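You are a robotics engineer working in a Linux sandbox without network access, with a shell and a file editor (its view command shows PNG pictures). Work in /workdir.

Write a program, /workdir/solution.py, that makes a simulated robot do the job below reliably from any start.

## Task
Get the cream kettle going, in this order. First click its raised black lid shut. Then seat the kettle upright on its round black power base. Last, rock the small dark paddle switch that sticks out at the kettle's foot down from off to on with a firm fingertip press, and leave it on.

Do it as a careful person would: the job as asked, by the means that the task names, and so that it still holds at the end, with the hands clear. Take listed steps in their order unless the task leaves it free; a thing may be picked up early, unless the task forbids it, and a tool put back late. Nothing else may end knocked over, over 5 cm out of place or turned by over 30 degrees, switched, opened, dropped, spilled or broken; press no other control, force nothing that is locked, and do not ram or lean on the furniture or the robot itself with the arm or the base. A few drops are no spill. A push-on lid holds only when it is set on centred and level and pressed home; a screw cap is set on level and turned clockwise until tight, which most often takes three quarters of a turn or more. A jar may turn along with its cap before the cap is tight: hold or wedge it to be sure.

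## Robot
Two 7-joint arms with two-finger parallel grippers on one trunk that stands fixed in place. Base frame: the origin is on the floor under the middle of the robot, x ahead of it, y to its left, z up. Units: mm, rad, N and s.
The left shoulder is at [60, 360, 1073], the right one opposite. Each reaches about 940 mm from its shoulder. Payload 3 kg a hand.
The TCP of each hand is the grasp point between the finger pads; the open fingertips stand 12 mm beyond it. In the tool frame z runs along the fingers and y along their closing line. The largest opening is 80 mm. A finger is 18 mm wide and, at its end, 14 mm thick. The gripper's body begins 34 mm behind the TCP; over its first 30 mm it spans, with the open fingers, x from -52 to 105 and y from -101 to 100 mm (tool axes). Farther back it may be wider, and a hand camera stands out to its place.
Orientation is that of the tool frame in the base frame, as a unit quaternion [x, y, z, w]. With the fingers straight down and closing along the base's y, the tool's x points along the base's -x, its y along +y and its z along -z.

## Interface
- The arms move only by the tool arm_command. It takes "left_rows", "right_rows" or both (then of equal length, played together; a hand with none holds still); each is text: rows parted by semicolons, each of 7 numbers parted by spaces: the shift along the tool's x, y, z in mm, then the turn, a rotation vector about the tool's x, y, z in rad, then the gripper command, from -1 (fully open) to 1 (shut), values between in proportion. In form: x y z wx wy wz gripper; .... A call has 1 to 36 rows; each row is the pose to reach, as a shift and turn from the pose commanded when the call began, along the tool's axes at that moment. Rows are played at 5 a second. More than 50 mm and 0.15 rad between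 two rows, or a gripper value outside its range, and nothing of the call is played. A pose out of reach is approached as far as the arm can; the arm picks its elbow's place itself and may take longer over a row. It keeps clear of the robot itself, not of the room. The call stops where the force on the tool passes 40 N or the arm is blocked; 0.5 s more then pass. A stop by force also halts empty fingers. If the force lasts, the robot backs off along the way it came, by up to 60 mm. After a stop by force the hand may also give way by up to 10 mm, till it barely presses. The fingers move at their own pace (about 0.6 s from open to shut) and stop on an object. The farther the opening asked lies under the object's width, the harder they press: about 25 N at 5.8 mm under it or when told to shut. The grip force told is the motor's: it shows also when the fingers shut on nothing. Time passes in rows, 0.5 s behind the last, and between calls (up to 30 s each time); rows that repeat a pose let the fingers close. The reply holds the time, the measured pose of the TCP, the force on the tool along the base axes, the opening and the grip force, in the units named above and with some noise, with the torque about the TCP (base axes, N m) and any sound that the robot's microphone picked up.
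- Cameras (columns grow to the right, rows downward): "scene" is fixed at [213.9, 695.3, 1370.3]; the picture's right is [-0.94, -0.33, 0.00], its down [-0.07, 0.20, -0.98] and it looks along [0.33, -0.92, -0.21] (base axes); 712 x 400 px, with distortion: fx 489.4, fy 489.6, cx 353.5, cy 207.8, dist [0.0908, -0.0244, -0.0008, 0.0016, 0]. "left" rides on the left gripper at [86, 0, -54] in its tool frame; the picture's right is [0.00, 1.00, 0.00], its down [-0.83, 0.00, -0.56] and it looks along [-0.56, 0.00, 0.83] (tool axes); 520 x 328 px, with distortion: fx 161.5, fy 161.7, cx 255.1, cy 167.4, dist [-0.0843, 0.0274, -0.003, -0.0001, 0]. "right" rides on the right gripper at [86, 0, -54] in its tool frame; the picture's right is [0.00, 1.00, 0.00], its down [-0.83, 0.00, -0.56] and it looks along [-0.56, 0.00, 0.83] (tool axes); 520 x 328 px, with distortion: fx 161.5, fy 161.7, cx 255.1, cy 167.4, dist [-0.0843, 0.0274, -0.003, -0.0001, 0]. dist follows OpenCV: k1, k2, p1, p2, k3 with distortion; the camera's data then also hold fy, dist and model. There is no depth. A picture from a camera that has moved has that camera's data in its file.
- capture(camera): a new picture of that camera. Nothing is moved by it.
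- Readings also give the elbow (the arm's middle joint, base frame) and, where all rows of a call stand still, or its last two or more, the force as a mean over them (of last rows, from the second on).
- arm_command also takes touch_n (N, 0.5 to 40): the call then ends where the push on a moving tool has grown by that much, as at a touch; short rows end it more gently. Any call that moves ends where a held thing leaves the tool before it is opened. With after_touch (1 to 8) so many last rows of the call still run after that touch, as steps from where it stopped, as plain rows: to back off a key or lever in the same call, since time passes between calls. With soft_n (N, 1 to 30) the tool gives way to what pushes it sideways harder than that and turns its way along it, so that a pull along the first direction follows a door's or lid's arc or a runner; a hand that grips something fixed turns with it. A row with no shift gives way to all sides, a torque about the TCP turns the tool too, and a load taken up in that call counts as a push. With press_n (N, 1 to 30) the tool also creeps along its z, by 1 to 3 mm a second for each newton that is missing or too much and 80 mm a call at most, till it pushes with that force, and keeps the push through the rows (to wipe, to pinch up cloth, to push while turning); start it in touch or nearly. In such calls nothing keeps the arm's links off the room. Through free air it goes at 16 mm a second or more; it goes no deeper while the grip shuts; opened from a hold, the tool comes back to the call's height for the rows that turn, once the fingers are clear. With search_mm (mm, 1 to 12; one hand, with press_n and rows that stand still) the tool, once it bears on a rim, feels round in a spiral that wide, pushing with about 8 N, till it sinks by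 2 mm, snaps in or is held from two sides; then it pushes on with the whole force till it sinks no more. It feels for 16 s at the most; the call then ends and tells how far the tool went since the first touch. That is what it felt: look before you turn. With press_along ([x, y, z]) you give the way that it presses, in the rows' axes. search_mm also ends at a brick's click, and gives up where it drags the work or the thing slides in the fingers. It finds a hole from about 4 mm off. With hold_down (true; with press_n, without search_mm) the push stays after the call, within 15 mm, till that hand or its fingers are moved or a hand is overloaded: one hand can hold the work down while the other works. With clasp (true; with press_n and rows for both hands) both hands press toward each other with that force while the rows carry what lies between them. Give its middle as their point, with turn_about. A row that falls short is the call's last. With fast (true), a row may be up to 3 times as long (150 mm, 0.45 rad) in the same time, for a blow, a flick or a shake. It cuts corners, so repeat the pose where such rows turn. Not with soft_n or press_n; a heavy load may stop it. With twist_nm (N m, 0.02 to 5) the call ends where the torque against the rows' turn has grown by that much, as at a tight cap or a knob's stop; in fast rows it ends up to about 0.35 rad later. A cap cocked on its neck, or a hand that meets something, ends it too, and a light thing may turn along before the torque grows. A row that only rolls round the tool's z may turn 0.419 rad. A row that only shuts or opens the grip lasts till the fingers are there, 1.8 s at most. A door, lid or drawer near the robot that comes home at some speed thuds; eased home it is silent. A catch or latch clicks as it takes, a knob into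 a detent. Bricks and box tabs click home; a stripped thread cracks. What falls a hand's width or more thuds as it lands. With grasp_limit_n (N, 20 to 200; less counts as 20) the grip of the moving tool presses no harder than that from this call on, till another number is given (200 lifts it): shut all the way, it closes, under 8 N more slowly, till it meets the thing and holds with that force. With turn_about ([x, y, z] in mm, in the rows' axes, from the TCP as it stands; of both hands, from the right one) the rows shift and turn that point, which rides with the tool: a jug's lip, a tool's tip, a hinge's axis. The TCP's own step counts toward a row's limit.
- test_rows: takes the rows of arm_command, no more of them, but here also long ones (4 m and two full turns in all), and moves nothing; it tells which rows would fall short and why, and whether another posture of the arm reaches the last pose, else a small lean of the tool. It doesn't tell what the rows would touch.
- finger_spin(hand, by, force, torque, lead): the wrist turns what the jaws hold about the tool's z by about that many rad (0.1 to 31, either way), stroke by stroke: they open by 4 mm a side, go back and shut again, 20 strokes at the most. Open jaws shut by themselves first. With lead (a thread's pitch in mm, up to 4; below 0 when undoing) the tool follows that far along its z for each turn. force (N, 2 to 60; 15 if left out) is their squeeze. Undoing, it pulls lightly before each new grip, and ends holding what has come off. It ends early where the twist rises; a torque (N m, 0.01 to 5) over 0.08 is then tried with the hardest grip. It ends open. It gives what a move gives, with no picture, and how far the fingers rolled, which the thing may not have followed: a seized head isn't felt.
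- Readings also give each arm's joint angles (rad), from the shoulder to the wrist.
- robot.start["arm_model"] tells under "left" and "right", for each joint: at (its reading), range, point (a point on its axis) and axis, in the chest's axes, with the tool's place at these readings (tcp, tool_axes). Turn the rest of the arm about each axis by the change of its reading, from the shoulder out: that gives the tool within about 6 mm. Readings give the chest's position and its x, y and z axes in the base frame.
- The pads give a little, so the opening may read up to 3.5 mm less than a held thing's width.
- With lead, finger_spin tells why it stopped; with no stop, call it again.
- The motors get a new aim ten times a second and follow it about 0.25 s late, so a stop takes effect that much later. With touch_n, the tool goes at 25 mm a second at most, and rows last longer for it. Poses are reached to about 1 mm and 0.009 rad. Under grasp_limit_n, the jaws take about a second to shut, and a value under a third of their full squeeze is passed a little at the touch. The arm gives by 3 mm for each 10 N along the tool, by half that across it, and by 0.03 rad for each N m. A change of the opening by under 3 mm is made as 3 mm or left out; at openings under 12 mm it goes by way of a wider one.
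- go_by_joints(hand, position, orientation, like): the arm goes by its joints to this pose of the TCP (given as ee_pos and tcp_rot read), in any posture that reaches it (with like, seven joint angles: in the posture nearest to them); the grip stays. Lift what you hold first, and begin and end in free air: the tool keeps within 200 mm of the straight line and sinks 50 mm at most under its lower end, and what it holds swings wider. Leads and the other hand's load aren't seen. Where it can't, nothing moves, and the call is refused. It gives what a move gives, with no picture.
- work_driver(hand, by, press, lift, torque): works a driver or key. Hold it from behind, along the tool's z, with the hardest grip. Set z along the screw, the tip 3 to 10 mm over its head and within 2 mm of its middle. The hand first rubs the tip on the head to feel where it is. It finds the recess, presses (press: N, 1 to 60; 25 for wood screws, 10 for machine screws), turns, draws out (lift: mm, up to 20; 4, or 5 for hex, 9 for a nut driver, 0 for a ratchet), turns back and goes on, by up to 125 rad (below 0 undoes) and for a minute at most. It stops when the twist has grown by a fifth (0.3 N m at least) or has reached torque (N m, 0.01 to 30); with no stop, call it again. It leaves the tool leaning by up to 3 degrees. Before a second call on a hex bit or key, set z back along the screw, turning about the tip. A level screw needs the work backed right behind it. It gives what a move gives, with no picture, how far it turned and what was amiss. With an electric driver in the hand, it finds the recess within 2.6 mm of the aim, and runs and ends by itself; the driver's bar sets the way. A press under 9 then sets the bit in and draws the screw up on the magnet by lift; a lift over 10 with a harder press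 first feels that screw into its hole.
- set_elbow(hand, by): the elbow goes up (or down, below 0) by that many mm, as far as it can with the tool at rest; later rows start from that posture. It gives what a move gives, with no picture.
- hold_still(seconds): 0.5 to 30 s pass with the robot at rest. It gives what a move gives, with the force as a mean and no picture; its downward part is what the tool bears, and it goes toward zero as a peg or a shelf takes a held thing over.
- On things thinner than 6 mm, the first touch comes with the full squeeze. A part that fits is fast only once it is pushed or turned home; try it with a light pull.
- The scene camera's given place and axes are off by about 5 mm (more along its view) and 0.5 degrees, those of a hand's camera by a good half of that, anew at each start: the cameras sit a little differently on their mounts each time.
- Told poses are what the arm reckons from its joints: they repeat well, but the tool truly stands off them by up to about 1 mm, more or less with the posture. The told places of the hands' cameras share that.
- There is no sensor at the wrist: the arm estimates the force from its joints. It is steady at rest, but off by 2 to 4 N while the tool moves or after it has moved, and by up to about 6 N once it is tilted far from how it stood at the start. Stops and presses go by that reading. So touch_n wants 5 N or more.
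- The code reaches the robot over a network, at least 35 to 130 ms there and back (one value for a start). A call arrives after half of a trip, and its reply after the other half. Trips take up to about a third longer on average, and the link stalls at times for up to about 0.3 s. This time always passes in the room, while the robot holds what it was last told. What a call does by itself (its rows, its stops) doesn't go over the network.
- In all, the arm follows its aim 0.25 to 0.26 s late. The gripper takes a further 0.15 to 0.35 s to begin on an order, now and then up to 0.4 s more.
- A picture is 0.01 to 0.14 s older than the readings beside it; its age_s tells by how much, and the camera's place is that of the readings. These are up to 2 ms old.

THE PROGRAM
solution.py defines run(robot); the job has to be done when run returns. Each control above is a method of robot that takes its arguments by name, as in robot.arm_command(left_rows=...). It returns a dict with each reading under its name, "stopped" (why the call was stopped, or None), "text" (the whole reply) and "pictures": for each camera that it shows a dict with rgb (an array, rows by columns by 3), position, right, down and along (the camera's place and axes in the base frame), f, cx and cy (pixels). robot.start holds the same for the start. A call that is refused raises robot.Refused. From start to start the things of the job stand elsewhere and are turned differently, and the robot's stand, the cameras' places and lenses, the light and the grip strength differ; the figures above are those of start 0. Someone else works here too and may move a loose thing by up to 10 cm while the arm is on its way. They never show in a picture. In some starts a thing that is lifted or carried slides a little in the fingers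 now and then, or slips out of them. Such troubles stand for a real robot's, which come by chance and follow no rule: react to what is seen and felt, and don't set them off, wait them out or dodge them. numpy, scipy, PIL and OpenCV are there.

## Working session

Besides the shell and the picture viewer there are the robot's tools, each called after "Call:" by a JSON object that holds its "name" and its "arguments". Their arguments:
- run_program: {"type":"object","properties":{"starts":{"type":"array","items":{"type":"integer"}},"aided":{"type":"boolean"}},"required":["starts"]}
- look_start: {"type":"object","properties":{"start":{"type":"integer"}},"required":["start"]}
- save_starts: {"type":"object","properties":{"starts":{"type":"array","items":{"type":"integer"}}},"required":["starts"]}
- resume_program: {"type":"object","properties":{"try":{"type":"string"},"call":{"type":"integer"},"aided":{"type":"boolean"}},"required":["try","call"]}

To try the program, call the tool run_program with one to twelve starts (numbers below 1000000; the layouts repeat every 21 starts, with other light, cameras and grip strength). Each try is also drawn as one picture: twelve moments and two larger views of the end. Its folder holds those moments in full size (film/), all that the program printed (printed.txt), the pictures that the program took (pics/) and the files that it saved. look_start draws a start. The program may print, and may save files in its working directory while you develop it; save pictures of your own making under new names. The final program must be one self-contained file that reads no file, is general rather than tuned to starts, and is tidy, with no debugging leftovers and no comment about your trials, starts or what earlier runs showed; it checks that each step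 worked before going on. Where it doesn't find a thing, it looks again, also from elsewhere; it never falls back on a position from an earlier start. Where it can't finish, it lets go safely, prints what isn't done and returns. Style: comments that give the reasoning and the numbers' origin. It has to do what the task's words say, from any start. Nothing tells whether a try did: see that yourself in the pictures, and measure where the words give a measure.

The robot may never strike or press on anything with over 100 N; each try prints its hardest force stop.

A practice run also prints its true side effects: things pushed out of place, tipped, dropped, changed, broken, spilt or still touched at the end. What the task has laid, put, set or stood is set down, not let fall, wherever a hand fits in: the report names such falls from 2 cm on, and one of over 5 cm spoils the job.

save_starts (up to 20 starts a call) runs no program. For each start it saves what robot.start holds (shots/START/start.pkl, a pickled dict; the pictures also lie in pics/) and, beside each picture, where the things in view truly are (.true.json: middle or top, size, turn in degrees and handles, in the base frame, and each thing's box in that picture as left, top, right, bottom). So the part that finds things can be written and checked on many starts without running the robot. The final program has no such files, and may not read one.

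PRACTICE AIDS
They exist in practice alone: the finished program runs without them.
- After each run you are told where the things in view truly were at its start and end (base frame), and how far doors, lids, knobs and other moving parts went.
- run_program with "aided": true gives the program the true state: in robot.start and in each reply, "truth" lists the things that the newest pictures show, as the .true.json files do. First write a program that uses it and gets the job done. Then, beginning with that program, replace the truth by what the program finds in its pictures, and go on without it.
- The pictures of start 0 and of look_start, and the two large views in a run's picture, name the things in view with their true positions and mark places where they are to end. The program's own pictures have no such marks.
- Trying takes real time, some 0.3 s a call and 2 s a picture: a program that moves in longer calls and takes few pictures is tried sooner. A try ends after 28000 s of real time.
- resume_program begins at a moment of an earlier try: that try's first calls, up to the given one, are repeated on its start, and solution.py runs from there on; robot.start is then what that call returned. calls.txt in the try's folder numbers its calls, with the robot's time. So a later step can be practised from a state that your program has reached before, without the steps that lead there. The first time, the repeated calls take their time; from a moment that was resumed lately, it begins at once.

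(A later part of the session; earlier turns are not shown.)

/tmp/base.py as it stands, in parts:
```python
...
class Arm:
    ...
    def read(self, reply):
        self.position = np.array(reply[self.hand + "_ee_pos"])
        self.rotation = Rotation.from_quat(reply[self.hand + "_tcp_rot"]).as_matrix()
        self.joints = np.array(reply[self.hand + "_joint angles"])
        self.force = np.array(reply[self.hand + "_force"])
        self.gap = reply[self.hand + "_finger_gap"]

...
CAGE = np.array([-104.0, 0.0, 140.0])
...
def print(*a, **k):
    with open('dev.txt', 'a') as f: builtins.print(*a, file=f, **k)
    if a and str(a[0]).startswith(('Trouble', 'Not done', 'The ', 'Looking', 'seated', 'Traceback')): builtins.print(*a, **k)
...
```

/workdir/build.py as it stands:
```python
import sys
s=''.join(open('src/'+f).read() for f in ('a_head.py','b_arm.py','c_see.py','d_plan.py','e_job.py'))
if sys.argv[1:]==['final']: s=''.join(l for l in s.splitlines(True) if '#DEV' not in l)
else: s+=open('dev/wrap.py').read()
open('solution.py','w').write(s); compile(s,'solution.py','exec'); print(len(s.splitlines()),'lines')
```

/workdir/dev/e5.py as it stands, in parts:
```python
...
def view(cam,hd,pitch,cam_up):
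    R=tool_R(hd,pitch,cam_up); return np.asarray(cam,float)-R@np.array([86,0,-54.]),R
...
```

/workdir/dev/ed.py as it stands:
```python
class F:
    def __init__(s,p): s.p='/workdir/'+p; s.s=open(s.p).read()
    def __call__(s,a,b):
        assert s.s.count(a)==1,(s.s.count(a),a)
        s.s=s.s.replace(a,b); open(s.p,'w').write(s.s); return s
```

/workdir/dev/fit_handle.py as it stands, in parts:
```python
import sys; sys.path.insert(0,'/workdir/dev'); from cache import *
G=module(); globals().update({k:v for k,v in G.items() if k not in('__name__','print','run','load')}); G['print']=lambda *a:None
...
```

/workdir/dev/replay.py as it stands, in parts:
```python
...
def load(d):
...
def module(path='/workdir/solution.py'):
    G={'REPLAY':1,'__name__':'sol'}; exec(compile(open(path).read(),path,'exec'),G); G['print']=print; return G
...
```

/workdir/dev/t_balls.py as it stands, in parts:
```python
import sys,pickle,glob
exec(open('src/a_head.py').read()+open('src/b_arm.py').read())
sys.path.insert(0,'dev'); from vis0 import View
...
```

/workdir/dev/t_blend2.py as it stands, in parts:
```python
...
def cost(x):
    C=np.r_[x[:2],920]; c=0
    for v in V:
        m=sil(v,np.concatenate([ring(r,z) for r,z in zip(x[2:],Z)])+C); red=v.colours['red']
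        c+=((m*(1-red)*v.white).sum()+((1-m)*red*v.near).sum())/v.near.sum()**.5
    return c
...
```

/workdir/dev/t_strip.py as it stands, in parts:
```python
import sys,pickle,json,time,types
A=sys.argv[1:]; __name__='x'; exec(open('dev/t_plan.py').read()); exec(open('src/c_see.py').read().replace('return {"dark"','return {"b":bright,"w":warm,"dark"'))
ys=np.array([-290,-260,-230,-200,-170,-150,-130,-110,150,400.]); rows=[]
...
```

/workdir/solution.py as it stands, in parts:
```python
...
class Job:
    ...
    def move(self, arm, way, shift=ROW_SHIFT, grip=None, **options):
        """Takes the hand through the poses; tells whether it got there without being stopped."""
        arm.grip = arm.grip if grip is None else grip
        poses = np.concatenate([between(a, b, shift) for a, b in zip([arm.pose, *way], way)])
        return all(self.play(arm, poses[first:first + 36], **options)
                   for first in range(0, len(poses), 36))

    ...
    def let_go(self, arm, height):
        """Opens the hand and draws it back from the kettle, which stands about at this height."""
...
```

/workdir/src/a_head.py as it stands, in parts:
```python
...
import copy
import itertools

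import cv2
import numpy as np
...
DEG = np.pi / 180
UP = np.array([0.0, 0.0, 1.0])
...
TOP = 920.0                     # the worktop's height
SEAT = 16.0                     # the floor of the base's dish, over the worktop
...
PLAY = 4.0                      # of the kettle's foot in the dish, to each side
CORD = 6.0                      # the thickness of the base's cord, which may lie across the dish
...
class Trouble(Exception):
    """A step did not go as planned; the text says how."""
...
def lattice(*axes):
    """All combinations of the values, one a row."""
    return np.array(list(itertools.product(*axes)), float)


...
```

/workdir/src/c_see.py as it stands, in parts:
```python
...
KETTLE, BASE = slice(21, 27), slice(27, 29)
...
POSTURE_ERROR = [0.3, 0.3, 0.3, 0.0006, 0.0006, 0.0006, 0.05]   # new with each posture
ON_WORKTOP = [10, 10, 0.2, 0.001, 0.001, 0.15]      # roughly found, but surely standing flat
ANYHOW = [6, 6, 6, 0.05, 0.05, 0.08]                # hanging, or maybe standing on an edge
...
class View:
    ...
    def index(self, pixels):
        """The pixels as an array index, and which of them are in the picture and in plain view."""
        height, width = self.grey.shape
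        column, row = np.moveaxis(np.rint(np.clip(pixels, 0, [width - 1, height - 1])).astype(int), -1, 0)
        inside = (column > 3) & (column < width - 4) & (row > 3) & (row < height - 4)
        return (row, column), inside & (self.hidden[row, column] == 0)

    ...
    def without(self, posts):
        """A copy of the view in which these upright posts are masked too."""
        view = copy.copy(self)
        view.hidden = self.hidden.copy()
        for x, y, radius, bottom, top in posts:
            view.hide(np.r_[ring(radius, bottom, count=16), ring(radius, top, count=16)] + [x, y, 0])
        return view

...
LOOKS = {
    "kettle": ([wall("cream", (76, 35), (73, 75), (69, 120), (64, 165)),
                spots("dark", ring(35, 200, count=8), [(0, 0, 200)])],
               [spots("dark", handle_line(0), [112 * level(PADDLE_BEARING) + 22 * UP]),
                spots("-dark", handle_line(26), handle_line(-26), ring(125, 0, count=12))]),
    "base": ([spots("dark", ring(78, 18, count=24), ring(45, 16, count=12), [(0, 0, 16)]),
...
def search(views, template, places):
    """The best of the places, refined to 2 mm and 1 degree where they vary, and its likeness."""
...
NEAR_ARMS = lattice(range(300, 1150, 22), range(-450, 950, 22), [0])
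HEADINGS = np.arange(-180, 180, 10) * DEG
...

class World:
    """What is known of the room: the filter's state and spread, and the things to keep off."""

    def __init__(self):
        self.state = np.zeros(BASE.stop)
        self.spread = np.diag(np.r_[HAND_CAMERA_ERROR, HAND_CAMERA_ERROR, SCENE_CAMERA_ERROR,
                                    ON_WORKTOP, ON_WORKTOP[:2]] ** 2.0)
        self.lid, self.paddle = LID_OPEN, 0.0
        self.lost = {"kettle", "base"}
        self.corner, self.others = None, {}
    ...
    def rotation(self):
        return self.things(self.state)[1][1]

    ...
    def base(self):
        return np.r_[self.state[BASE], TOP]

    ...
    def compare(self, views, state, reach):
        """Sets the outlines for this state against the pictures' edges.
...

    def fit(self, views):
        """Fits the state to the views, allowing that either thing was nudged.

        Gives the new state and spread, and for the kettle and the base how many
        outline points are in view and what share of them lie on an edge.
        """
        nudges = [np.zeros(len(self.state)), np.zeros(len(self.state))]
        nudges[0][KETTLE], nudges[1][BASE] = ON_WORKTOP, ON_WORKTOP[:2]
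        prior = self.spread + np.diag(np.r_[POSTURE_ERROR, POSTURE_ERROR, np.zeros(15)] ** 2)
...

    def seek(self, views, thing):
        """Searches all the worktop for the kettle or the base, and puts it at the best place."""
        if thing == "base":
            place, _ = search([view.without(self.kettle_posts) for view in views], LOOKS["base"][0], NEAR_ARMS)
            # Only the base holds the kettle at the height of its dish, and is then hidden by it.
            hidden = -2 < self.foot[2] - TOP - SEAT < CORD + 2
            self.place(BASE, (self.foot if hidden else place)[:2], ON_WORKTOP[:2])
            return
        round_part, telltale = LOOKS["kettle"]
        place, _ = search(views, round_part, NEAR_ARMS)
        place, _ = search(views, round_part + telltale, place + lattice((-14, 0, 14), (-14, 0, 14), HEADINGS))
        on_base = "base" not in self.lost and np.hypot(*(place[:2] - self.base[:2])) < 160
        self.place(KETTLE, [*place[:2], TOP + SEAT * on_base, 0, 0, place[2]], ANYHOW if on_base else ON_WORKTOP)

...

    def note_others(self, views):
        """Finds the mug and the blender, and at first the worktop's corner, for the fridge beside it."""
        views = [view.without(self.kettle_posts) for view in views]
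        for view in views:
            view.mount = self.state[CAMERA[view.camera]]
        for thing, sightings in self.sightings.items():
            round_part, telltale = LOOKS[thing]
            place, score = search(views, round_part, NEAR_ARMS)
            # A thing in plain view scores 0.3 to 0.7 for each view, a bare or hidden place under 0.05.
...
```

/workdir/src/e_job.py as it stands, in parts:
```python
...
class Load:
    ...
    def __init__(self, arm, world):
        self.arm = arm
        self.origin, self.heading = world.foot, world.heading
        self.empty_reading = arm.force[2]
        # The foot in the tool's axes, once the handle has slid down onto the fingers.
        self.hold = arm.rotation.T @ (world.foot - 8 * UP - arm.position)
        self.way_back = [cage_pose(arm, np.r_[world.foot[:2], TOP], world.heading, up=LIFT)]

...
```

```bash
cd /workdir && export OMP_NUM_THREADS=1 && cat > /tmp/e1.py <<'EOF'
import sys; sys.path.insert(0,'/workdir/dev')
from ed import F
f=F('src/c_see.py')
a=f.s.index('    def seek(self, views, thing):'); b=f.s.index('    def note_others(self, views):')
f(f.s[a:b],'''    def kettle_guesses(self, views):
        """Searches all the worktop for the kettle; gives the ways it may stand where it shows."""
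        round_part, telltale = LOOKS["kettle"]
        place, _ = search(views, round_part, NEAR_ARMS)
        nearby = place + lattice((-14, 0, 14), (-14, 0, 14), HEADINGS)
        (*middle, heading), _ = search(views, round_part + telltale, nearby)
        guesses = [([*middle, TOP, 0, 0, heading], ON_WORKTOP)]
        away = middle - self.base[:2]
        if "base" in self.lost or np.linalg.norm(away) > 200:
            return guesses
        # It may also stand on the base, or lean off it with one side on the rim.  Its foot is
        # 78 mm in radius, so it then leans by 8 to 16 degrees; its middle is 100 mm up.
        guesses.insert(0, ([*middle, TOP + SEAT, 0, 0, heading], ANYHOW))
        for angle in (9 * DEG, 14 * DEG):
            x, y = angle * away / (np.linalg.norm(away) + 1)
            foot = [middle[0] - 100 * x, middle[1] - 100 * y, TOP + 78 * angle]
            guesses.append(([*foot, -y, x, heading], ANYHOW))
        return guesses

    def base_guess(self, views):
        """Searches all the worktop for the base, unless the kettle stands on it and hides it."""
        if -2 < self.foot[2] - TOP - SEAT < CORD + 2 and self.tilt < 6 * DEG:
            return self.foot[:2]
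        views = [view.without(self.kettle_posts) for view in views]
        return search(views, LOOKS["base"][0], NEAR_ARMS)[0][:2]

    def seek(self, views, doubted):
        """The best fit that a new search for the doubted things leads to."""
        fits = []
        for guess in self.kettle_guesses(views) if "kettle" in doubted else [None]:
            trial = copy.copy(self)
            trial.state, trial.spread = self.state.copy(), self.spread.copy()
            if guess:
                trial.place(KETTLE, *guess)
            if "base" in doubted:
                trial.place(BASE, trial.base_guess(views), ON_WORKTOP[:2])
            fits.append(trial.fit(views))
            if fits[-1].worth(doubted) > 0.75:
                break
        return max(fits, key=lambda fit: fit.worth(doubted))

    def update(self, views):
        """Takes in new views; what isn't where it was is sought anew.

        Of an outline in its true place 70 to 95 % lie on edges, elsewhere under 40 %.
        """
        views = [view.without(self.posts) for view in views]
        fit = self.fit(views)
        doubted = self.lost | {thing for thing, share in fit.shares.items() if share < 0.6}
        if doubted:
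            found = self.seek(views, doubted)
            if self.lost or found.worth(doubted) > fit.worth(doubted) + 0.1:
                fit = found
            self.lost = {thing for thing in doubted if fit.worth([thing]) < 0.5}
        print('      see', [v.camera for v in views], {k: round(float(v), 2) for k, v in fit.shares.items()}, [int(v) for v in self.dbg], sorted(doubted))  #DEV
        if self.lost:
            raise Trouble("the %s can't be seen" % " and the ".join(sorted(self.lost)))
        self.state, self.spread = fit.state, fit.spread

''')
a=f.s.index('    def fit(self, views):'); b=f.s.index('    def kettle_guesses(self, views):')
f(f.s[a:b],'''    def fit(self, views, start=None):
        """Fits the state to the views, allowing that either thing was nudged."""
        nudges = np.zeros((2, len(self.state)))
        nudges[0, KETTLE], nudges[1, BASE] = ON_WORKTOP, ON_WORKTOP[:2]
        prior = self.spread + np.diag(np.r_[POSTURE_ERROR, POSTURE_ERROR, np.zeros(15)] ** 2)

        def solve(allowed):
            """One Kalman step with these nudges allowed: the state, its spread and the cost."""
            trust = np.linalg.inv(prior + np.diag(allowed.sum(0) ** 2))
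            spread = np.linalg.inv(trust + slopes.T @ (slopes * weight[:, None]))
            step = spread @ (slopes.T @ (weight * offset) + trust @ (self.state - state))
            change, left = state + step - self.state, offset - slopes @ step
            return state + step, spread, change @ trust @ change + weight @ left ** 2

        state = self.state if start is None else start
        for reach in (11, 9, 7, 5, 4, 3, 2, 2):
            names, offset, clear, slopes = self.compare(views, state, reach)
            # Edges are good to 0.2 pixels, but neighbours err alike: each counts as good to
            # half the reach.
            weight = clear * (2 / reach) ** 2 / (1 + (4 * offset / reach) ** 2)
            loose, _, loose_cost = solve(nudges)
            if reach > 2:
                state = loose
        # A thing has moved if holding it in place costs twice what the outlines' flaws may, 15.
        moved = np.array([solve(held)[2] - loose_cost > 30 for held in (nudges[1:], nudges[:1])])
        if moved.any() and start is None:
            return self.fit(views, loose)       # the first pass may not have got all the way
        on_edge = (np.abs(offset - slopes @ (loose - state)) < 1) & (clear > 0.3)
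        # Under 25 points in view say nothing, for or against.
        chosen = {"kettle": names != "base", "base": names == "base"}
        # Under the seated kettle the base's rim lies in deep shadow; the kettle answers for it.
        if np.linalg.norm(loose[KETTLE][:3] - np.r_[loose[BASE], TOP + SEAT]) < CORD + PLAY:
            chosen["base"] = chosen["kettle"]
        shares = {thing: on_edge[own].mean() for thing, own in chosen.items() if own.sum() >= 25}
        self.dbg = ((names != "base").sum(), (names == "base").sum(), moved.sum(), *[solve(held)[2] - loose_cost for held in (nudges[1:], nudges[:1])])  #DEV
        return Fit(*solve(nudges[moved])[:2], shares)

''')
f('''class World:
''','''class Fit(NamedTuple):
    """A state that was fitted to pictures."""

    state: np.ndarray
    spread: np.ndarray
    shares: dict        # for each thing in view, how much of its outline lies on edges

    def worth(self, things):
        return np.mean([self.shares.get(thing, 0) for thing in things])


class World:
''')
f=F('src/a_head.py'); f('import itertools\n','import itertools\nfrom typing import NamedTuple\n')
f=F('src/e_job.py')
f('''        # The foot in the tool's axes, once the handle has slid down onto the fingers.
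        self.hold = arm.rotation.T @ (world.foot - 8 * UP - arm.position)
''','''        # The foot in the tool's axes, once the handle has slid down onto the fingers.
        self.hold = np.array([-CAGE[2] - 10, 0, -CAGE[0] - 3])
''')
EOF
python3 /tmp/e1.py; python3 build.py
cat > dev/t_lean.py <<'EOF'
import sys; sys.path.insert(0,'/workdir/dev'); from replay import *
G=module(); np.set_printoptions(precision=1,suppress=True,linewidth=200)
log=load('runs/016_start11'); start=log[0][2]; arms=[G['Arm'](start,h) for h in G['HANDS']]
w=G['World'](); w.update([G['View'](c,p,arms,w.state) for c,p in start['pictures'].items()]); w.lid=0.
V=[]; n=0
import copy,time
for i,(nm,k,rep) in enumerate(log):
    if nm=='arm_command':
        for a in arms: a.read(rep)
    if nm=='capture' and i>48:
        c=k['camera']; V.append(G['View'](c,rep['pictures'][c],arms,w.state))
        if c=='scene':
            u=copy.deepcopy(w); t=time.time()
            try: u.update(V); print(i,u.foot,u.state[24:27]/G['DEG'],u.base,time.time()-t)
            except G['Trouble'] as e: print(i,e)
            V=[]; n+=1
            if n>5: break
EOF
python3 dev/t_lean.py; grep -h "hold\|est foot" runs/013_start0/dev.txt | head -20; cat runs/016_start11/printed.txt | tail -5
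```

```text
1347 lines
      see ['scene', 'right', 'left'] {'kettle': 0.93, 'base': 0.98} [0, 33, 0, 0, 0] ['base', 'kettle']
      see ['right', 'scene'] {'kettle': 0.98, 'base': 0.96} [236, 98, 1, 26, 33] ['kettle']
50 [775.7 -51.9 935.1] [  1.3 -12.5  -5.2] [894.  -34.9 920. ] 5.51100492477417
      see ['left', 'right', 'scene'] {'kettle': 0.8, 'base': 0.95} [346, 98, 1, 17, 32] ['kettle']
54 [772.7 -55.8 933.1] [ -0.2 -10.7  -8.1] [895.3 -33.6 920. ] 4.355060338973999
      see ['left', 'right', 'scene'] {'kettle': 0.96, 'base': 0.96} [280, 98, 1, 29, 32] ['kettle']
58 [775.8 -51.9 935.1] [  1.3 -12.5  -5.2] [894.1 -34.9 920. ] 7.706409931182861
      see ['left', 'right', 'scene'] {'kettle': 0.97, 'base': 0.96} [280, 98, 2, 38, 32] ['kettle']
61 [775.8 -51.8 935.2] [  1.3 -12.5  -5.2] [894.1 -34.9 920. ] 7.968068599700928
      see ['left', 'right', 'scene'] {'kettle': 0.93, 'base': 0.96} [317, 98, 1, 29, 32] ['kettle']
65 [774.7 -49.7 934.7] [  0.9 -11.7  -6.6] [895.4 -32.2 920. ] 4.271886825561523
      see ['left', 'right', 'scene'] {'kettle': 0.79, 'base': 0.93} [350, 98, 1, 18, 32] ['kettle']
69 [773.1 -56.  933.1] [ -0.2 -10.7  -8.2] [895.5 -33.7 920. ] 5.002823829650879
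      est foot [579.8 -71.9 920. ] hd -0.3 tilt [-0.  0.] base [ 833.2 -157.2]
      est foot [581.4 -71.3 920. ] hd -0.2 tilt [-0.  0.] base [ 835.  -155.9]
      est foot [581.2 -71.1 920. ] hd -0.2 tilt [0. 0.] base [ 834.6 -155.6]
      est foot [581.3 -71.  920. ] hd -0.1 tilt [-0.  0.] base [ 834.7 -155.1]
      est foot [581.2 -70.9 920. ] hd -0.1 tilt [-0.  0.] base [ 834.7 -155.1]
      est foot [581.3 -70.7 920.1] hd -0.0 tilt [-0.  0.] base [ 834.9 -154.9]
      est foot [581.  -70.6 920.1] hd -0.0 tilt [-0.  0.] base [ 834.7 -154.8]
      est foot [578.9 -71.3 953.7] hd 0.2 tilt [-0.1  1.1] base [ 834.8 -154.8]
      est foot [ 704.9 -112.5  954.3] hd 4.2 tilt [-0.1  1.5] base [ 834.8 -154.8]
      est foot [ 830.7 -155.3  953.9] hd 7.6 tilt [-0.3  1.9] base [ 834.8 -154.7]
      est foot [ 834.7 -155.4  954. ] hd 7.6 tilt [-0.4  1.9] base [ 834.8 -154.7]
      est foot [ 838.1 -154.7  936.1] hd 7.5 tilt [-0.1  0.3] base [ 834.5 -154.6]
      est foot [ 838.1 -154.8  936. ] hd 7.5 tilt [-0.1  0.3] base [ 834.5 -154.5]
      est foot [ 838.2 -155.5  936. ] hd 7.4 tilt [-0.2  0.3] base [ 834.4 -155. ]
      est foot [ 838.3 -155.5  936. ] hd 7.4 tilt [-0.1  0.2] base [ 834.4 -154.9]
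      est foot [ 838.4 -155.7  935.9] hd 7.4 tilt [-0.2  0.2] base [ 834.4 -154.9]
      est foot [ 838.4 -155.7  935.9] hd 7.4 tilt [-0.2  0.2] base [ 834.3 -154.9]
Looking from elsewhere, as the kettle can't be seen.
Looking from elsewhere, as the kettle can't be seen.
Looking from elsewhere, as the kettle can't be seen.
Trouble: the kettle and its base were not both found.
Not done: the kettle is not on its base, the switch is not on.
```

```bash
cd /workdir && python3 - <<'EOF'
import sys; sys.path.insert(0,'/workdir/dev')
from ed import F
f=F('dev/inject.py')
f("job.move(job.working, [job.working.pose], grip=-1); job.working.grip = d","job.move(job.working, [job.working.pose], grip=-1); job.let_go(job.working, TOP); raise Trouble('dropped on purpose')")
EOF
python3 build.py; cat dev/inject.py >> solution.py; cat >> solution.py <<'EOF'
PLAN = {11: [('carry', 2, 2, 'drop', -1)], 0: [('carry', 3, 3, 'drop', -1)], 2: [('switch_on', 1, 9, 'H', 12)],
        7: [('pick_up', 1, 9, 'K', (0, 20)), ('survey', 1, 1, 'K', (0, 20))], 1: [('carry', 1, 9, 'B', (-30, 10))], 5: [('carry', 1, 9, 'B', (-80, 30))]}
EOF
```

```text
1347 lines
```

Call:
{"name": "run_program", "arguments": {"starts": [11,0,2,7,1,5], "aided": true}}

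```text
start 11: the program ran to its end; ended at 162 s after 97 calls; force stops 0; side effects: none; picture: runs/017_start11/film.png
truly, at the start (base frame, mm): kettle lid middle [577.0, -21.0, 1176.0], turned to 81.8 degrees (shut 0.0, open 82.0); kettle middle [599.0, -20.0, 1018.0], turned -180.0 degrees; kettle base top [891.0, -31.0, 937.0], turned 138.0 degrees; kettle switch middle [575.0, 77.0, 942.0], turned to 0.0 degrees (shut 0.0, open 14.0)
truly, at the end (base frame, mm): kettle lid middle [886.0, -33.0, 1135.0], turned to -0.0 degrees (shut 0.0, open 82.0); kettle middle [858.0, -37.0, 1034.0], turned -170.0 degrees; kettle switch middle [819.0, 54.0, 948.0], turned to 14.0 degrees (shut 0.0, open 14.0); blender lid middle [850.0, 450.0, 1282.0], turned -90.0 degrees; blender jug middle [850.0, 425.0, 1173.0], turned -90.0 degrees; tea mug middle [646.0, 233.0, 964.0], turned -105.0 degrees; kettle base middle [891.0, -31.0, 931.0], turned -22.0 degrees; fridge door middle [491.0, -619.0, 1262.0], turned to 0.0 degrees (shut 0.0, open 112.0); blender speed dial middle [757.0, 450.0, 1005.0], turned to 0.0 degrees (shut 0.0, open 120.0); blender middle [850.0, 450.0, 995.0], turned -90.0 degrees; kettle base plug middle [1133.0, -80.0, 1060.0], turned -90.0 degrees; kettle base cord middle [1067.0, -1.0, 938.0]
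truly, parts that move: kettle lid turns from 0 (shut) to 82 (open) degrees: 81.8 at the start, -0 to 81.8 on the way, -0 at the end; kettle switch turns from 0 (shut) to 14 (open) degrees: 0 at the start, 0 to 14 on the way, 14 at the end; fridge door turns from 0 (shut) to 112 (open) degrees: 0 at the start, 0 to 0 on the way, 0 at the end; candle drawer slides from 0 (shut) to 457 (open) mm: 0 at the start, 0 to 0 on the way, 0 at the end; blender speed dial turns from 0 (shut) to 120 (open) degrees: 0 at the start, 0 to 0 on the way, 0 at the end
Trouble: dropped on purpose.
seated? [-2.3 -1.   0.1] 0.37626730020712235
The lid is shut, the kettle seated and switched on.

start 0: the program ran to its end; ended at 160 s after 102 calls; force stops 0; side effects: none; picture: runs/017_start0/film.png
truly, at the start (base frame, mm): kettle lid middle [527.0, -71.0, 1176.0], turned to 81.8 degrees (shut 0.0, open 82.0); kettle middle [549.0, -70.0, 1018.0], turned -180.0 degrees; kettle base top [833.0, -154.0, 937.0], turned -7.0 degrees; kettle switch middle [525.0, 27.0, 942.0], turned to 0.0 degrees (shut 0.0, open 14.0); fridge door middle [441.0, -669.0, 1262.0], turned to 0.0 degrees (shut 0.0, open 112.0)
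truly, at the end (base frame, mm): kettle lid middle [828.0, -155.0, 1135.0], turned to -0.0 degrees (shut 0.0, open 82.0); kettle middle [800.0, -159.0, 1034.0], turned -171.0 degrees; kettle switch middle [763.0, -68.0, 949.0], turned to 14.0 degrees (shut 0.0, open 14.0); kettle base middle [833.0, -154.0, 931.0], turned -167.0 degrees; tea mug middle [596.0, 183.0, 964.0], turned -105.0 degrees; blender jug middle [800.0, 375.0, 1173.0], turned -90.0 degrees; blender lid middle [800.0, 400.0, 1282.0], turned -90.0 degrees; kettle base plug middle [1083.0, -130.0, 1060.0], turned -90.0 degrees; fridge door middle [441.0, -669.0, 1262.0], turned to 0.0 degrees (shut 0.0, open 112.0); kettle base cord middle [965.0, -187.0, 940.0]
truly, parts that move: kettle lid turns from 0 (shut) to 82 (open) degrees: 81.8 at the start, -0 to 81.8 on the way, -0 at the end; kettle switch turns from 0 (shut) to 14 (open) degrees: 0 at the start, 0 to 14 on the way, 14 at the end; fridge door turns from 0 (shut) to 112 (open) degrees: 0 at the start, 0 to 0 on the way, 0 at the end; candle drawer slides from 0 (shut) to 457 (open) mm: 0 at the start, 0 to 0 on the way, 0 at the end
Trouble: dropped on purpose.
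seated? [-1.6 -0.8 -0. ] 0.31604380734695514
The lid is shut, the kettle seated and switched on.

start 2: the program ran to its end; ended at 133 s after 76 calls; force stops 0; side effects: none; picture: runs/017_start2/film.png
truly, at the start (base frame, mm): kettle lid middle [577.0, -20.0, 1176.0], turned to 81.8 degrees (shut 0.0, open 82.0); kettle middle [599.0, -20.0, 1018.0], turned -180.0 degrees; kettle base top [937.0, 58.0, 937.0], turned 90.0 degrees; kettle switch middle [574.0, 77.0, 942.0], turned to 0.0 degrees (shut 0.0, open 14.0); fridge door middle [491.0, -619.0, 1262.0], turned to 0.0 degrees (shut 0.0, open 112.0)
truly, at the end (base frame, mm): kettle lid middle [934.0, 57.0, 1135.0], turned to -0.0 degrees (shut 0.0, open 82.0); kettle middle [907.0, 50.0, 1034.0], turned -165.0 degrees; kettle switch middle [860.0, 136.0, 949.0], turned to 14.0 degrees (shut 0.0, open 14.0); blender lid middle [850.0, 450.0, 1282.0], turned -90.0 degrees; blender jug middle [850.0, 425.0, 1173.0], turned -90.0 degrees; tea mug middle [645.0, 234.0, 964.0], turned -105.0 degrees; kettle base middle [937.0, 58.0, 931.0], turned -70.0 degrees; blender speed dial middle [757.0, 450.0, 1005.0], turned to 0.0 degrees (shut 0.0, open 120.0); blender middle [850.0, 450.0, 995.0], turned -90.0 degrees; kitchen window right handle middle [1148.0, 227.0, 1425.0], turned to 0.0 degrees (shut 0.0, open 90.0); fridge door middle [491.0, -619.0, 1262.0], turned to 0.0 degrees (shut 0.0, open 112.0); kettle base plug middle [1133.0, -80.0, 1060.0], turned -90.0 degrees
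truly, parts that move: kettle lid turns from 0 (shut) to 82 (open) degrees: 81.8 at the start, -0 to 81.8 on the way, -0 at the end; kettle switch turns from 0 (shut) to 14 (open) degrees: 0 at the start, 0 to 14 on the way, 14 at the end; fridge door turns from 0 (shut) to 112 (open) degrees: 0 at the start, 0 to 0 on the way, 0 at the end; candle drawer slides from 0 (shut) to 457 (open) mm: 0 at the start, 0 to 0 on the way, 0 at the end; blender speed dial turns from 0 (shut) to 120 (open) degrees: 0 at the start, 0 to 0 on the way, 0 at the end; kitchen window right handle turns from 0 (shut) to 90 (open) degrees: 0 at the start, 0 to 0 on the way, 0 at the end
seated? [ 0.2 -0.1  0.3] 0.4163144069178036
Trouble: the switch did not stay on.
The lid is shut, the kettle seated and switched on.

start 7: the program ran to its end; ended at 131 s after 73 calls; force stops 0; side effects: none; picture: runs/017_start7/film.png
truly, at the start (base frame, mm): kettle lid middle [577.0, -71.0, 1176.0], turned to 81.8 degrees (shut 0.0, open 82.0); kettle middle [599.0, -70.0, 1018.0], turned -180.0 degrees; kettle base top [884.0, 8.0, 937.0], turned 178.0 degrees; kettle switch middle [575.0, 27.0, 942.0], turned to 0.0 degrees (shut 0.0, open 14.0); fridge door middle [491.0, -669.0, 1262.0], turned to 0.0 degrees (shut 0.0, open 112.0)
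truly, at the end (base frame, mm): kettle lid middle [879.0, 8.0, 1135.0], turned to -0.0 degrees (shut 0.0, open 82.0); kettle middle [851.0, 8.0, 1034.0], turned 180.0 degrees; kettle switch middle [827.0, 104.0, 949.0], turned to 14.0 degrees (shut 0.0, open 14.0); blender lid middle [850.0, 400.0, 1282.0], turned -90.0 degrees; blender jug middle [850.0, 375.0, 1173.0], turned -90.0 degrees; tea mug middle [646.0, 183.0, 964.0], turned -105.0 degrees; blender speed dial middle [757.0, 400.0, 1005.0], turned to 0.0 degrees (shut 0.0, open 120.0); blender middle [850.0, 400.0, 995.0], turned -90.0 degrees; kettle base middle [884.0, 8.0, 931.0], turned 18.0 degrees; kitchen window right handle middle [1148.0, 177.0, 1425.0], turned to 0.0 degrees (shut 0.0, open 90.0); kettle base cord middle [1020.0, -15.0, 953.0]; fridge door middle [491.0, -669.0, 1262.0], turned to 0.0 degrees (shut 0.0, open 112.0)
truly, parts that move: kettle lid turns from 0 (shut) to 82 (open) degrees: 81.8 at the start, -0 to 81.8 on the way, -0 at the end; kettle switch turns from 0 (shut) to 14 (open) degrees: 0 at the start, 0 to 14 on the way, 14 at the end; fridge door turns from 0 (shut) to 112 (open) degrees: 0 at the start, 0 to 0 on the way, 0 at the end; candle drawer slides from 0 (shut) to 457 (open) mm: 0 at the start, 0 to 0 on the way, 0 at the end; blender speed dial turns from 0 (shut) to 120 (open) degrees: 0 at the start, 0 to 0 on the way, 0 at the end; kitchen window right handle turns from 0 (shut) to 90 (open) degrees: 0 at the start, 0 to 0 on the way, 0 at the end
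seated? [-2.2  0.2  0.1] 0.3691546905895603
The lid is shut, the kettle seated and switched on.

start 1: the program ran to its end; ended at 172 s after 104 calls; force stops 0; side effects: none; picture: runs/017_start1/film.png
truly, at the start (base frame, mm): kettle lid middle [577.0, -21.0, 1176.0], turned to 81.8 degrees (shut 0.0, open 82.0); kettle middle [599.0, -20.0, 1018.0], turned -180.0 degrees; kettle base top [841.0, -9.0, 937.0], turned 134.0 degrees; kettle switch middle [575.0, 77.0, 942.0], turned to 0.0 degrees (shut 0.0, open 14.0)
truly, at the end (base frame, mm): kettle lid middle [837.0, -9.0, 1135.0], turned to -0.0 degrees (shut 0.0, open 82.0); kettle middle [809.0, -9.0, 1034.0], turned 180.0 degrees; kettle switch middle [787.0, 87.0, 949.0], turned to 14.0 degrees (shut 0.0, open 14.0); blender lid middle [850.0, 450.0, 1282.0], turned -90.0 degrees; blender jug middle [850.0, 425.0, 1173.0], turned -90.0 degrees; tea mug middle [646.0, 233.0, 964.0], turned -105.0 degrees; kettle base middle [841.0, -9.0, 931.0], turned -26.0 degrees; blender speed dial middle [757.0, 450.0, 1005.0], turned to 0.0 degrees (shut 0.0, open 120.0); blender middle [850.0, 450.0, 995.0], turned -90.0 degrees; fridge door middle [491.0, -619.0, 1262.0], turned to 0.0 degrees (shut 0.0, open 112.0); kettle base cord middle [1038.0, 2.0, 938.0]
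truly, parts that move: kettle lid turns from 0 (shut) to 82 (open) degrees: 81.8 at the start, -0 to 81.8 on the way, -0 at the end; kettle switch turns from 0 (shut) to 14 (open) degrees: 0 at the start, 0 to 14 on the way, 14 at the end; fridge door turns from 0 (shut) to 112 (open) degrees: 0 at the start, 0 to 0 on the way, 0 at the end; candle drawer slides from 0 (shut) to 457 (open) mm: 0 at the start, 0 to 0 on the way, 0 at the end; blender speed dial turns from 0 (shut) to 120 (open) degrees: 0 at the start, 0 to 0 on the way, 0 at the end
seated? [-31.4  10.1   5.1] 4.35206032902247
Trouble: the kettle does not sit home on its base.
seated? [-0.4 -0.  -0.1] 0.39759428683837467
The lid is shut, the kettle seated and switched on.

start 5: the program ran to its end; ended at 166 s after 99 calls; force stops 0; side effects: none; picture: runs/017_start5/film.png
truly, at the start (base frame, mm): kettle lid middle [577.0, -71.0, 1176.0], turned to 81.8 degrees (shut 0.0, open 82.0); kettle middle [599.0, -70.0, 1018.0], turned -180.0 degrees; kettle base top [917.0, -109.0, 937.0], turned -54.0 degrees; kettle switch middle [575.0, 27.0, 942.0], turned to 0.0 degrees (shut 0.0, open 14.0)
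truly, at the end (base frame, mm): kettle lid middle [914.0, -110.0, 1135.0], turned to -0.0 degrees (shut 0.0, open 82.0); kettle middle [886.0, -113.0, 1034.0], turned -172.0 degrees; kettle switch middle [849.0, -22.0, 949.0], turned to 14.0 degrees (shut 0.0, open 14.0); kettle base middle [917.0, -109.0, 931.0], turned 146.0 degrees; tea mug middle [646.0, 183.0, 964.0], turned -105.0 degrees; blender jug middle [850.0, 375.0, 1173.0], turned -90.0 degrees; kettle base cord middle [993.0, -175.0, 944.0]; blender lid middle [850.0, 400.0, 1282.0], turned -90.0 degrees; kettle base plug middle [1133.0, -130.0, 1060.0], turned -90.0 degrees; fridge door middle [491.0, -669.0, 1262.0], turned to 0.0 degrees (shut 0.0, open 112.0); kitchen window right handle middle [1148.0, 177.0, 1425.0], turned to 0.0 degrees (shut 0.0, open 90.0)
truly, parts that move: kettle lid turns from 0 (shut) to 82 (open) degrees: 81.8 at the start, -0 to 81.8 on the way, -0 at the end; kettle switch turns from 0 (shut) to 14 (open) degrees: 0 at the start, 0 to 14 on the way, 14 at the end; fridge door turns from 0 (shut) to 112 (open) degrees: 0 at the start, 0 to 0 on the way, 0 at the end; candle drawer slides from 0 (shut) to 457 (open) mm: 0 at the start, 0 to 0 on the way, 0 at the end; kitchen window right handle turns from 0 (shut) to 90 (open) degrees: 0 at the start, 0 to 0 on the way, 0 at the end; blender speed dial turns from 0 (shut) to 120 (open) degrees: 0 at the start, 0 to 0 on the way, 0 at the end
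Trouble: the base can't be seen.
seated? [-0.2 -0.2 -0. ] 0.4303195874003355
The lid is shut, the kettle seated and switched on.
```

```bash
cd /workdir; python3 build.py final; for s in 11 0 2 7 1 5; do echo "== $s"; grep -n "inject\|Trouble\|seated\|depth\|lamp\|plan" runs/017_start$s/dev.txt | cut -c1-150; done; grep -n "Trouble" -B6 -A14 runs/017_start5/dev.txt | cut -c1-210
```

```text
1306 lines
== 11
24:carry plan 0.06730762885064417 left 0.0 -0.11116064571332432
45:      inject carry 2 drop -1
49:Trouble: dropped on purpose.
55:carry plan 0.0626939492006493 left 0.0 9.308787852662402
88:seated? [-2.3 -1.   0.1] 0.37626730020712235
94:press plan 0.05790713126879736 left [-15.   57.5  15. ] 0.0
101:press plan 0.007959154871646779 left [-15.   57.5  15. ] 0.0
106:depth 10.684460671130182
113:      lamp [203. 197. 182.  -0. 195.]
114:The lid is shut, the kettle seated and switched on.
== 0
24:carry plan 0.061567034981515674 left 0.0 7.349577037655449
48:      inject carry 3 drop -1
52:Trouble: dropped on purpose.
58:carry plan 0.05799743300017654 left 0.0 8.14375024604835
93:seated? [-1.6 -0.8 -0. ] 0.31604380734695514
99:press plan 0.05784573971127243 left [-15.   57.5  15. ] 0.0
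106:press plan 0.007889078068022538 left [-15.   57.5  15. ] 0.0
111:depth 8.878251218991409
118:      lamp [199. 175. 193.   3. 174.]
119:The lid is shut, the kettle seated and switched on.
== 2
24:carry plan 0.08803963506728202 left 0.0 14.94336800208031
56:seated? [ 0.2 -0.1  0.3] 0.4163144069178036
60:      inject switch_on 1 H 12
63:press plan 0.08459002112597437 left [-30.   57.5   0. ] 0.0
68:      inject switch_on 2 H 12
71:press plan 0.036207584202608264 left [-30.   57.5   0. ] 0.0
75:      inject switch_on 3 H 12
78:depth 8.838105790545
82:      inject switch_on 4 H 12
86:      inject switch_on 5 H 12
87:      lamp [ 1. -0. -7. -0. -4.]
88:Trouble: the switch did not stay on.
95:      lamp [134.   0. 174.]
96:The lid is shut, the kettle seated and switched on.
== 7
20:      inject survey 1 K (0, 20)
25:carry plan 0.07245094929647153 left 0.0 7.427067850229873
29:      inject pick_up 1 K (0, 20)
34:      inject pick_up 2 K (0, 20)
39:      inject pick_up 3 K (0, 20)
65:seated? [-2.2  0.2  0.1] 0.3691546905895603
71:press plan 0.14573227777586867 left [15.  57.5 45. ] 0.0
77:press plan 0.09504223465350996 left [15.  57.5 45. ] 0.0
82:depth 11.519883852179532
89:      lamp [200. 179. 186.   0. 175.]
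90:The lid is shut, the kettle seated and switched on.
== 1
24:carry plan 0.06084412168918262 left 0.0 -0.11769875339088584
42:      inject carry 1 B (-30, 10)
46:      inject carry 2 B (-30, 10)
50:      inject carry 3 B (-30, 10)
54:      inject carry 4 B (-30, 10)
60:seated? [-31.4  10.1   5.1] 4.35206032902247
62:Trouble: the kettle does not sit home on its base.
67:carry plan 0.05973416929931231 left 0.0 0.3331613066559087
99:seated? [-0.4 -0.  -0.1] 0.39759428683837467
105:press plan 0.05794672826762574 left [-15.   57.5  15. ] 0.0
112:press plan 0.007896939893855728 left [-15.   57.5  15. ] 0.0
117:depth 10.267797140851371
124:      lamp [205. 202. 193.  -0. 199.]
125:The lid is shut, the kettle seated and switched on.
== 5
24:carry plan 0.08183711899564165 left 0.0 7.498995757842694
42:      inject carry 1 B (-80, 30)
46:      inject carry 2 B (-80, 30)
49:Trouble: the base can't be seen.
59:carry plan 0.08188228188447833 left 0.0 9.062863948946402
91:seated? [-0.2 -0.2 -0. ] 0.4303195874003355
97:press plan 0.11707808428876645 left [45. 50. 30.] 0.0
103:press plan 0.07085248516224346 left [45. 50. 30.] 0.0
108:depth 11.153380029037976
115:      lamp [191. 100. 163.   0.  99.]
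116:The lid is shut, the kettle seated and switched on.
43-  move left 59.9 [ 632.2  -78.5 1104.4] [  3.8   0.  180. ] miss 1.8 F [  0.4   0.4 -17.9] gap 0.0 None []
44-      see ['left', 'scene'] {'kettle': 0.84, 'base': 0.98} [250, 33, 0, 0, 0] ['base']
45-      est foot [727.3 -67.1 957.6] hd 5.1 tilt [0.2 3.7] base [ 917.8 -106.4] | ERR K [1.6 1.8 0.4] yaw 0.1 (tilt 4) B [0.8 2.6] sw 0.0 lid -0.0
46-      inject carry 2 B (-80, 30)
47-  move left 63.8 [ 735.8  -89.  1103.8] [  7.5   0.  180. ] miss 1.9 F [  1.    0.1 -17.2] gap 0.0 None []
48-      see ['left', 'scene'] {'kettle': 0.88, 'base': 0.17} [238, 35, 0, 0, 1] ['base']
49:Trouble: the base can't be seen.
50-  move left 69.3 [ 528.4  -68.  1104.1] [  0.1   0.  180. ] miss 1.7 F [  2.    0.8 -15.9] gap 0.0 None []
51-  move left 72.6 [ 528.1  -68.2 1060.4] [  0.1   0.  180. ] miss 3.9 F [-0.9  1.1 -3.1] gap 0.0 None []
52-  move left 75.7 [ 527.3  -68.3 1059.8] [  0.1   0.  180. ] miss 3.2 F [ 0.4  0.2 -3.2] gap 79.9 None []
53-  move left 77.2 [ 436.1  -63.  1059.2] [  0.1   0.  180. ] miss 1.8 F [ 0.9  0.9 -3.2] gap 79.9 None []
54-  move left 78.6 [ 436.   -64.9 1209.2] [  0.1  20.  180. ] miss 1.9 F [ 0.   0.5 -2.1] gap 79.9 None []
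55-      see ['left', 'right', 'scene'] {'kettle': 0.95, 'base': 0.88} [229, 68, 0, 0, 2] ['base']
56-      est foot [631.7 -63.1 919.7] hd 1.6 tilt [-0.   0.4] base [ 918.2 -106.9] | ERR K [ 1.1  2.1 -0.1] yaw 0.6 (tilt 0) B [1.2 2.1] sw 0.0 lid -0.0
57-      other mug [650. 198.] 1.45 78 9
58-      other blender [852. 400.] 0.71 -4 9
59-carry plan 0.08188228188447833 left 0.0 9.062863948946402
60-  move left 93.2 [ 440.2  -68.3 1209.3] [  1.6  20.  180. ] miss 1.8 F [ 1.3  1.4 -1.7] gap 79.9 None []
61-      see ['left', 'scene'] {'kettle': 0.95, 'base': 0.92} [189, 78, 0, 0, 0] []
62-      est foot [631.7 -63.2 919.7] hd 1.6 tilt [-0.1  0.4] base [ 918.2 -106.8] | ERR K [ 1.   2.  -0.1] yaw 0.6 (tilt 0) B [1.2 2.2] sw 0.0 lid -0.0
63-  move left 95.7 [ 439.8  -67.9 1059.7] [  1.6   0.  180. ] miss 1.4 F [ 1.3 -0.2 -3.5] gap 79.9 None []
```

```bash
cd /workdir && for f in src/*.py; do grep -v '#DEV' $f | awk -v f=$f 'length>100{print f": "length": "$0}'; done; python3 -m pyflakes solution.py 2>&1 | head; python3 -m pycodestyle --max-line-length=100 solution.py 2>&1 | head -3
```

```text
src/c_see.py: 106:         column, row = np.moveaxis(np.rint(np.clip(pixels, 0, [width - 1, height - 1])).astype(int), -1, 0)
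src/c_see.py: 101:             view.hide(np.r_[ring(radius, bottom, count=16), ring(radius, top, count=16)] + [x, y, 0])
src/c_see.py: 107:             self.hide(centre + np.r_[ring(radius, 0, count=12), ring(0.6 * radius, -0.9 * radius, count=8),
src/c_see.py: 103:         """How far along each normal the picture steps from dark to light, and how clearly (0 to 1)."""
src/c_see.py: 109:         return offset, ramp(peak / (grey[rows, here] + 25), 0.12, 0.42) * (peak >= np.maximum(before, after))
src/c_see.py: 104:             [spots("blue", lattice([-66], [0], range(30, 66, 7)), lattice((-52, -59), [0], (23, 73)))]),
src/c_see.py: 107:     "blender": ([wall("red", (70, 18), (62, 70), (64, 105), (62, 128)), wall("dark", (46, 156), (46, 168)),
src/c_see.py: 108:                  wall("-red", (80, 0)), flanks("-red", (80, 15), (81, 55), (83, 90), (77, 120), (68, 138))],
src/c_see.py: 101: # Upright posts (x, y, radius, bottom, top) that cover a thing, its body first, its handle toward -x.
src/c_see.py: 108: POSTS = {"kettle": [(0, 0, 79, 0, 45), (0, 0, 75, 0, 100), (0, 0, 70, 0, 205), (KNOB_X, 0, 12, 0, KNOB_TOP),
src/c_see.py: 109:          "blender": [(0, 0, 86, 0, 110), (0, 0, 74, 0, 385), (0, -100, 20, 205, 355), (-94, 0, 30, 55, 115)],
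src/c_see.py: 101:     steps = np.unique(lattice(2 * near, 2 * near, near * DEG) * (np.ptp(places, axis=0) > 0), axis=0)
src/c_see.py: 108:     parts += [("handle", np.r_[a, b], DARK, ([-62, 0, 180], [-1, 0, 0.08])) for a, b in zip(cuts, cuts[1:])]
src/c_see.py: 112:     spout = np.r_[lattice([40], (-38, 38), [196]), lattice([78], (-8, 8), [198]), lattice([60], (-8, 8), [170])]
src/c_see.py: 112:     disc = np.concatenate([ring(r, z, -1.6) for r, z in ((58.6, 197), (58.6, 200.6), (41, 204.3), (18, 207.2))])
src/c_see.py: 117:     knob = np.concatenate([ring(r, z, KNOB_X, 20) for r, z in ((9, 216), (11.3, 218.5), (11.3, 223), (8, KNOB_TOP))])
src/c_see.py: 102:     return parts + [("lid", swung(points, HINGE, -lid), DARK, above) for points in (disc, stem, knob)]
src/c_see.py: 103:         for name, corners, shade, _ in sorted(parts, key=lambda p: np.sign((eye - p[3][0]) @ p[3][1])):
src/c_see.py: 109:             hull = cv2.convexHull((100 * local[:, :2] / local[:, 2:]).astype(np.float32), returnPoints=False)
src/c_see.py: 115:             cv2.fillPoly(painted, [(16 * np.clip(pixels, -2000, 2000)).astype(np.int32)], len(shades) - 1, shift=4)
src/c_see.py: 110:     shades, found = np.array(shades), [(np.full(0, ""), np.zeros((0, 3)), np.zeros((0, 2)), np.zeros((0, 2)))]
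src/c_see.py: 112:         deep, inner, outer, far = (painted[view.index(pixels + k * outward)[0]] for k in (-1.5, -0.8, 1.5, 2.5))
src/c_see.py: 123:         found.append((np.full(keep.sum(), name), points[keep], pixels[keep], outward[keep] * (1 if shade == DARK else -1)))
src/c_see.py: 101:                 (kettle_parts(self.lid, self.paddle), turn([tilt_x, tilt_y, 0]) @ turn(heading * UP),
src/c_see.py: 101:             slopes[:, CAMERA[view.camera]] = np.c_[pull, np.cross(local, pull), np.ones(len(points))]
src/c_see.py: 105:         """Finds the mug and the blender, and at first the worktop's corner, for the fridge beside it."""
src/c_see.py: 103:             # A thing in plain view scores 0.3 to 0.7 for each view, a bare or hidden place under 0.05.
src/c_see.py: 120:             place, _ = search([view.without(body) for view in sightings], telltale, place + lattice([0], [0], HEADINGS))
src/c_see.py: 102:             # The corner is sought before and to the right of the kettle, which stands on the worktop.
src/c_see.py: 103:             places = lattice(range(-400, -50, 25), range(-600, -70, 25), np.arange(-60, 61, 7.5) * DEG)
src/c_see.py: 119:             places[:, :2] = (turn(np.outer(places[:, 2], UP))[:, :2, :2] @ places[:, :2, None])[..., 0] + self.foot[:2]
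src/c_see.py: 113:             self.others["fridge handle"] = posts_of("fridge handle", np.r_[self.corner[:2], TOP], self.corner[2])
src/c_see.py: 111:         names, offset, clear, _ = supposed.compare([view.without(self.posts) for view in views], self.state, 2)
src/c_see.py: 107:             rings = swung(rings, PADDLE_PIVOT, PADDLE_ON) @ (rotation @ turn(PADDLE_BEARING * UP)).T + foot
src/d_plan.py: 102: KETTLE_BALLS = np.array([(0, 0, 50, 84), (0, 0, 150, 80), (*112 * level(PADDLE_BEARING)[:2], 22, 18)])
src/d_plan.py: 103:     tip = np.c_[9 * low[:, 0], np.where(finger, 7, 14) * low[:, 1] + 47 * finger, np.full(len(on), 12)]
src/d_plan.py: 113:     high[:, :3] = np.c_[on[:, 0] - 70 * np.cos(facing), on[:, 1] - 70 * np.sin(facing), np.full(len(on), TRAVEL)]
src/d_plan.py: 111:     ahead, left = ((centres - np.r_[world.corner[:2], 0]) @ level(world.corner[2] + a) for a in (0, np.pi / 2))
src/d_plan.py: 101:     return np.c_[(centres[..., 2] - TOP - radii).min(1) / 20, post_gaps(centres, radii, kettle) / 20,
src/d_plan.py: 104:             # In the level hand the kettle's x is the tool's z, its y the tool's -y, its z the tool's x.
src/d_plan.py: 107:             room[:, 2] = np.minimum(room[:, 2], post_gaps(load, KETTLE_BALLS[:, 3], self.world.posts) / 50)
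src/d_plan.py: 101:     plans = [(Rehearsal(arm, world, 1).play(lid_way(arm, world.foot, world.heading)).costs()[0], arm)
src/d_plan.py: 106:         hand = np.minimum(*(hand_margins(ways[:, k], 80 * np.abs(finger), world, kettle) for k in (1, 3)))
src/d_plan.py: 105:         liking = 0.1 * np.abs(finger) + 0.04 * (slant ** 2 + np.sin(roll) ** 2 + (pitch - 50 * DEG) ** 2)
src/d_plan.py: 106:         # The last joint's axis crosses the wrist 207 mm behind the TCP, at most 800 mm from the shoulder.
src/d_plan.py: 113:         for poses in np.r_[between(ways[best, 0], ways[best, 1], 20), between(ways[best, 1], ways[best, 3], 20)]:
src/d_plan.py: 118:             margins[:, :4] = np.minimum(margins[:, :4], hand_margins(poses, 80 * np.abs(finger[best]), world, kettle))
src/d_plan.py: 105:         rehearsal.play([carry_way(arm, foot, heading, base, *option) for option in options], loaded=True)
src/d_plan.py: 107:         liking = 0.2 * (options[:, 1] - heading) ** 2 + np.abs(options[:, 0]) / 5000 + 0.1 * (arm.side < 0)
src/d_plan.py: 102:         carries += [(cost, arm, *option) for cost, option in zip(rehearsal.costs() + liking, options)]
src/e_job.py: 104:     print("Not done: %s." % undone if undone else "The lid is shut, the kettle seated and switched on.")
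python3.13: No module named pyflakes
python3.13: No module named pycodestyle
```

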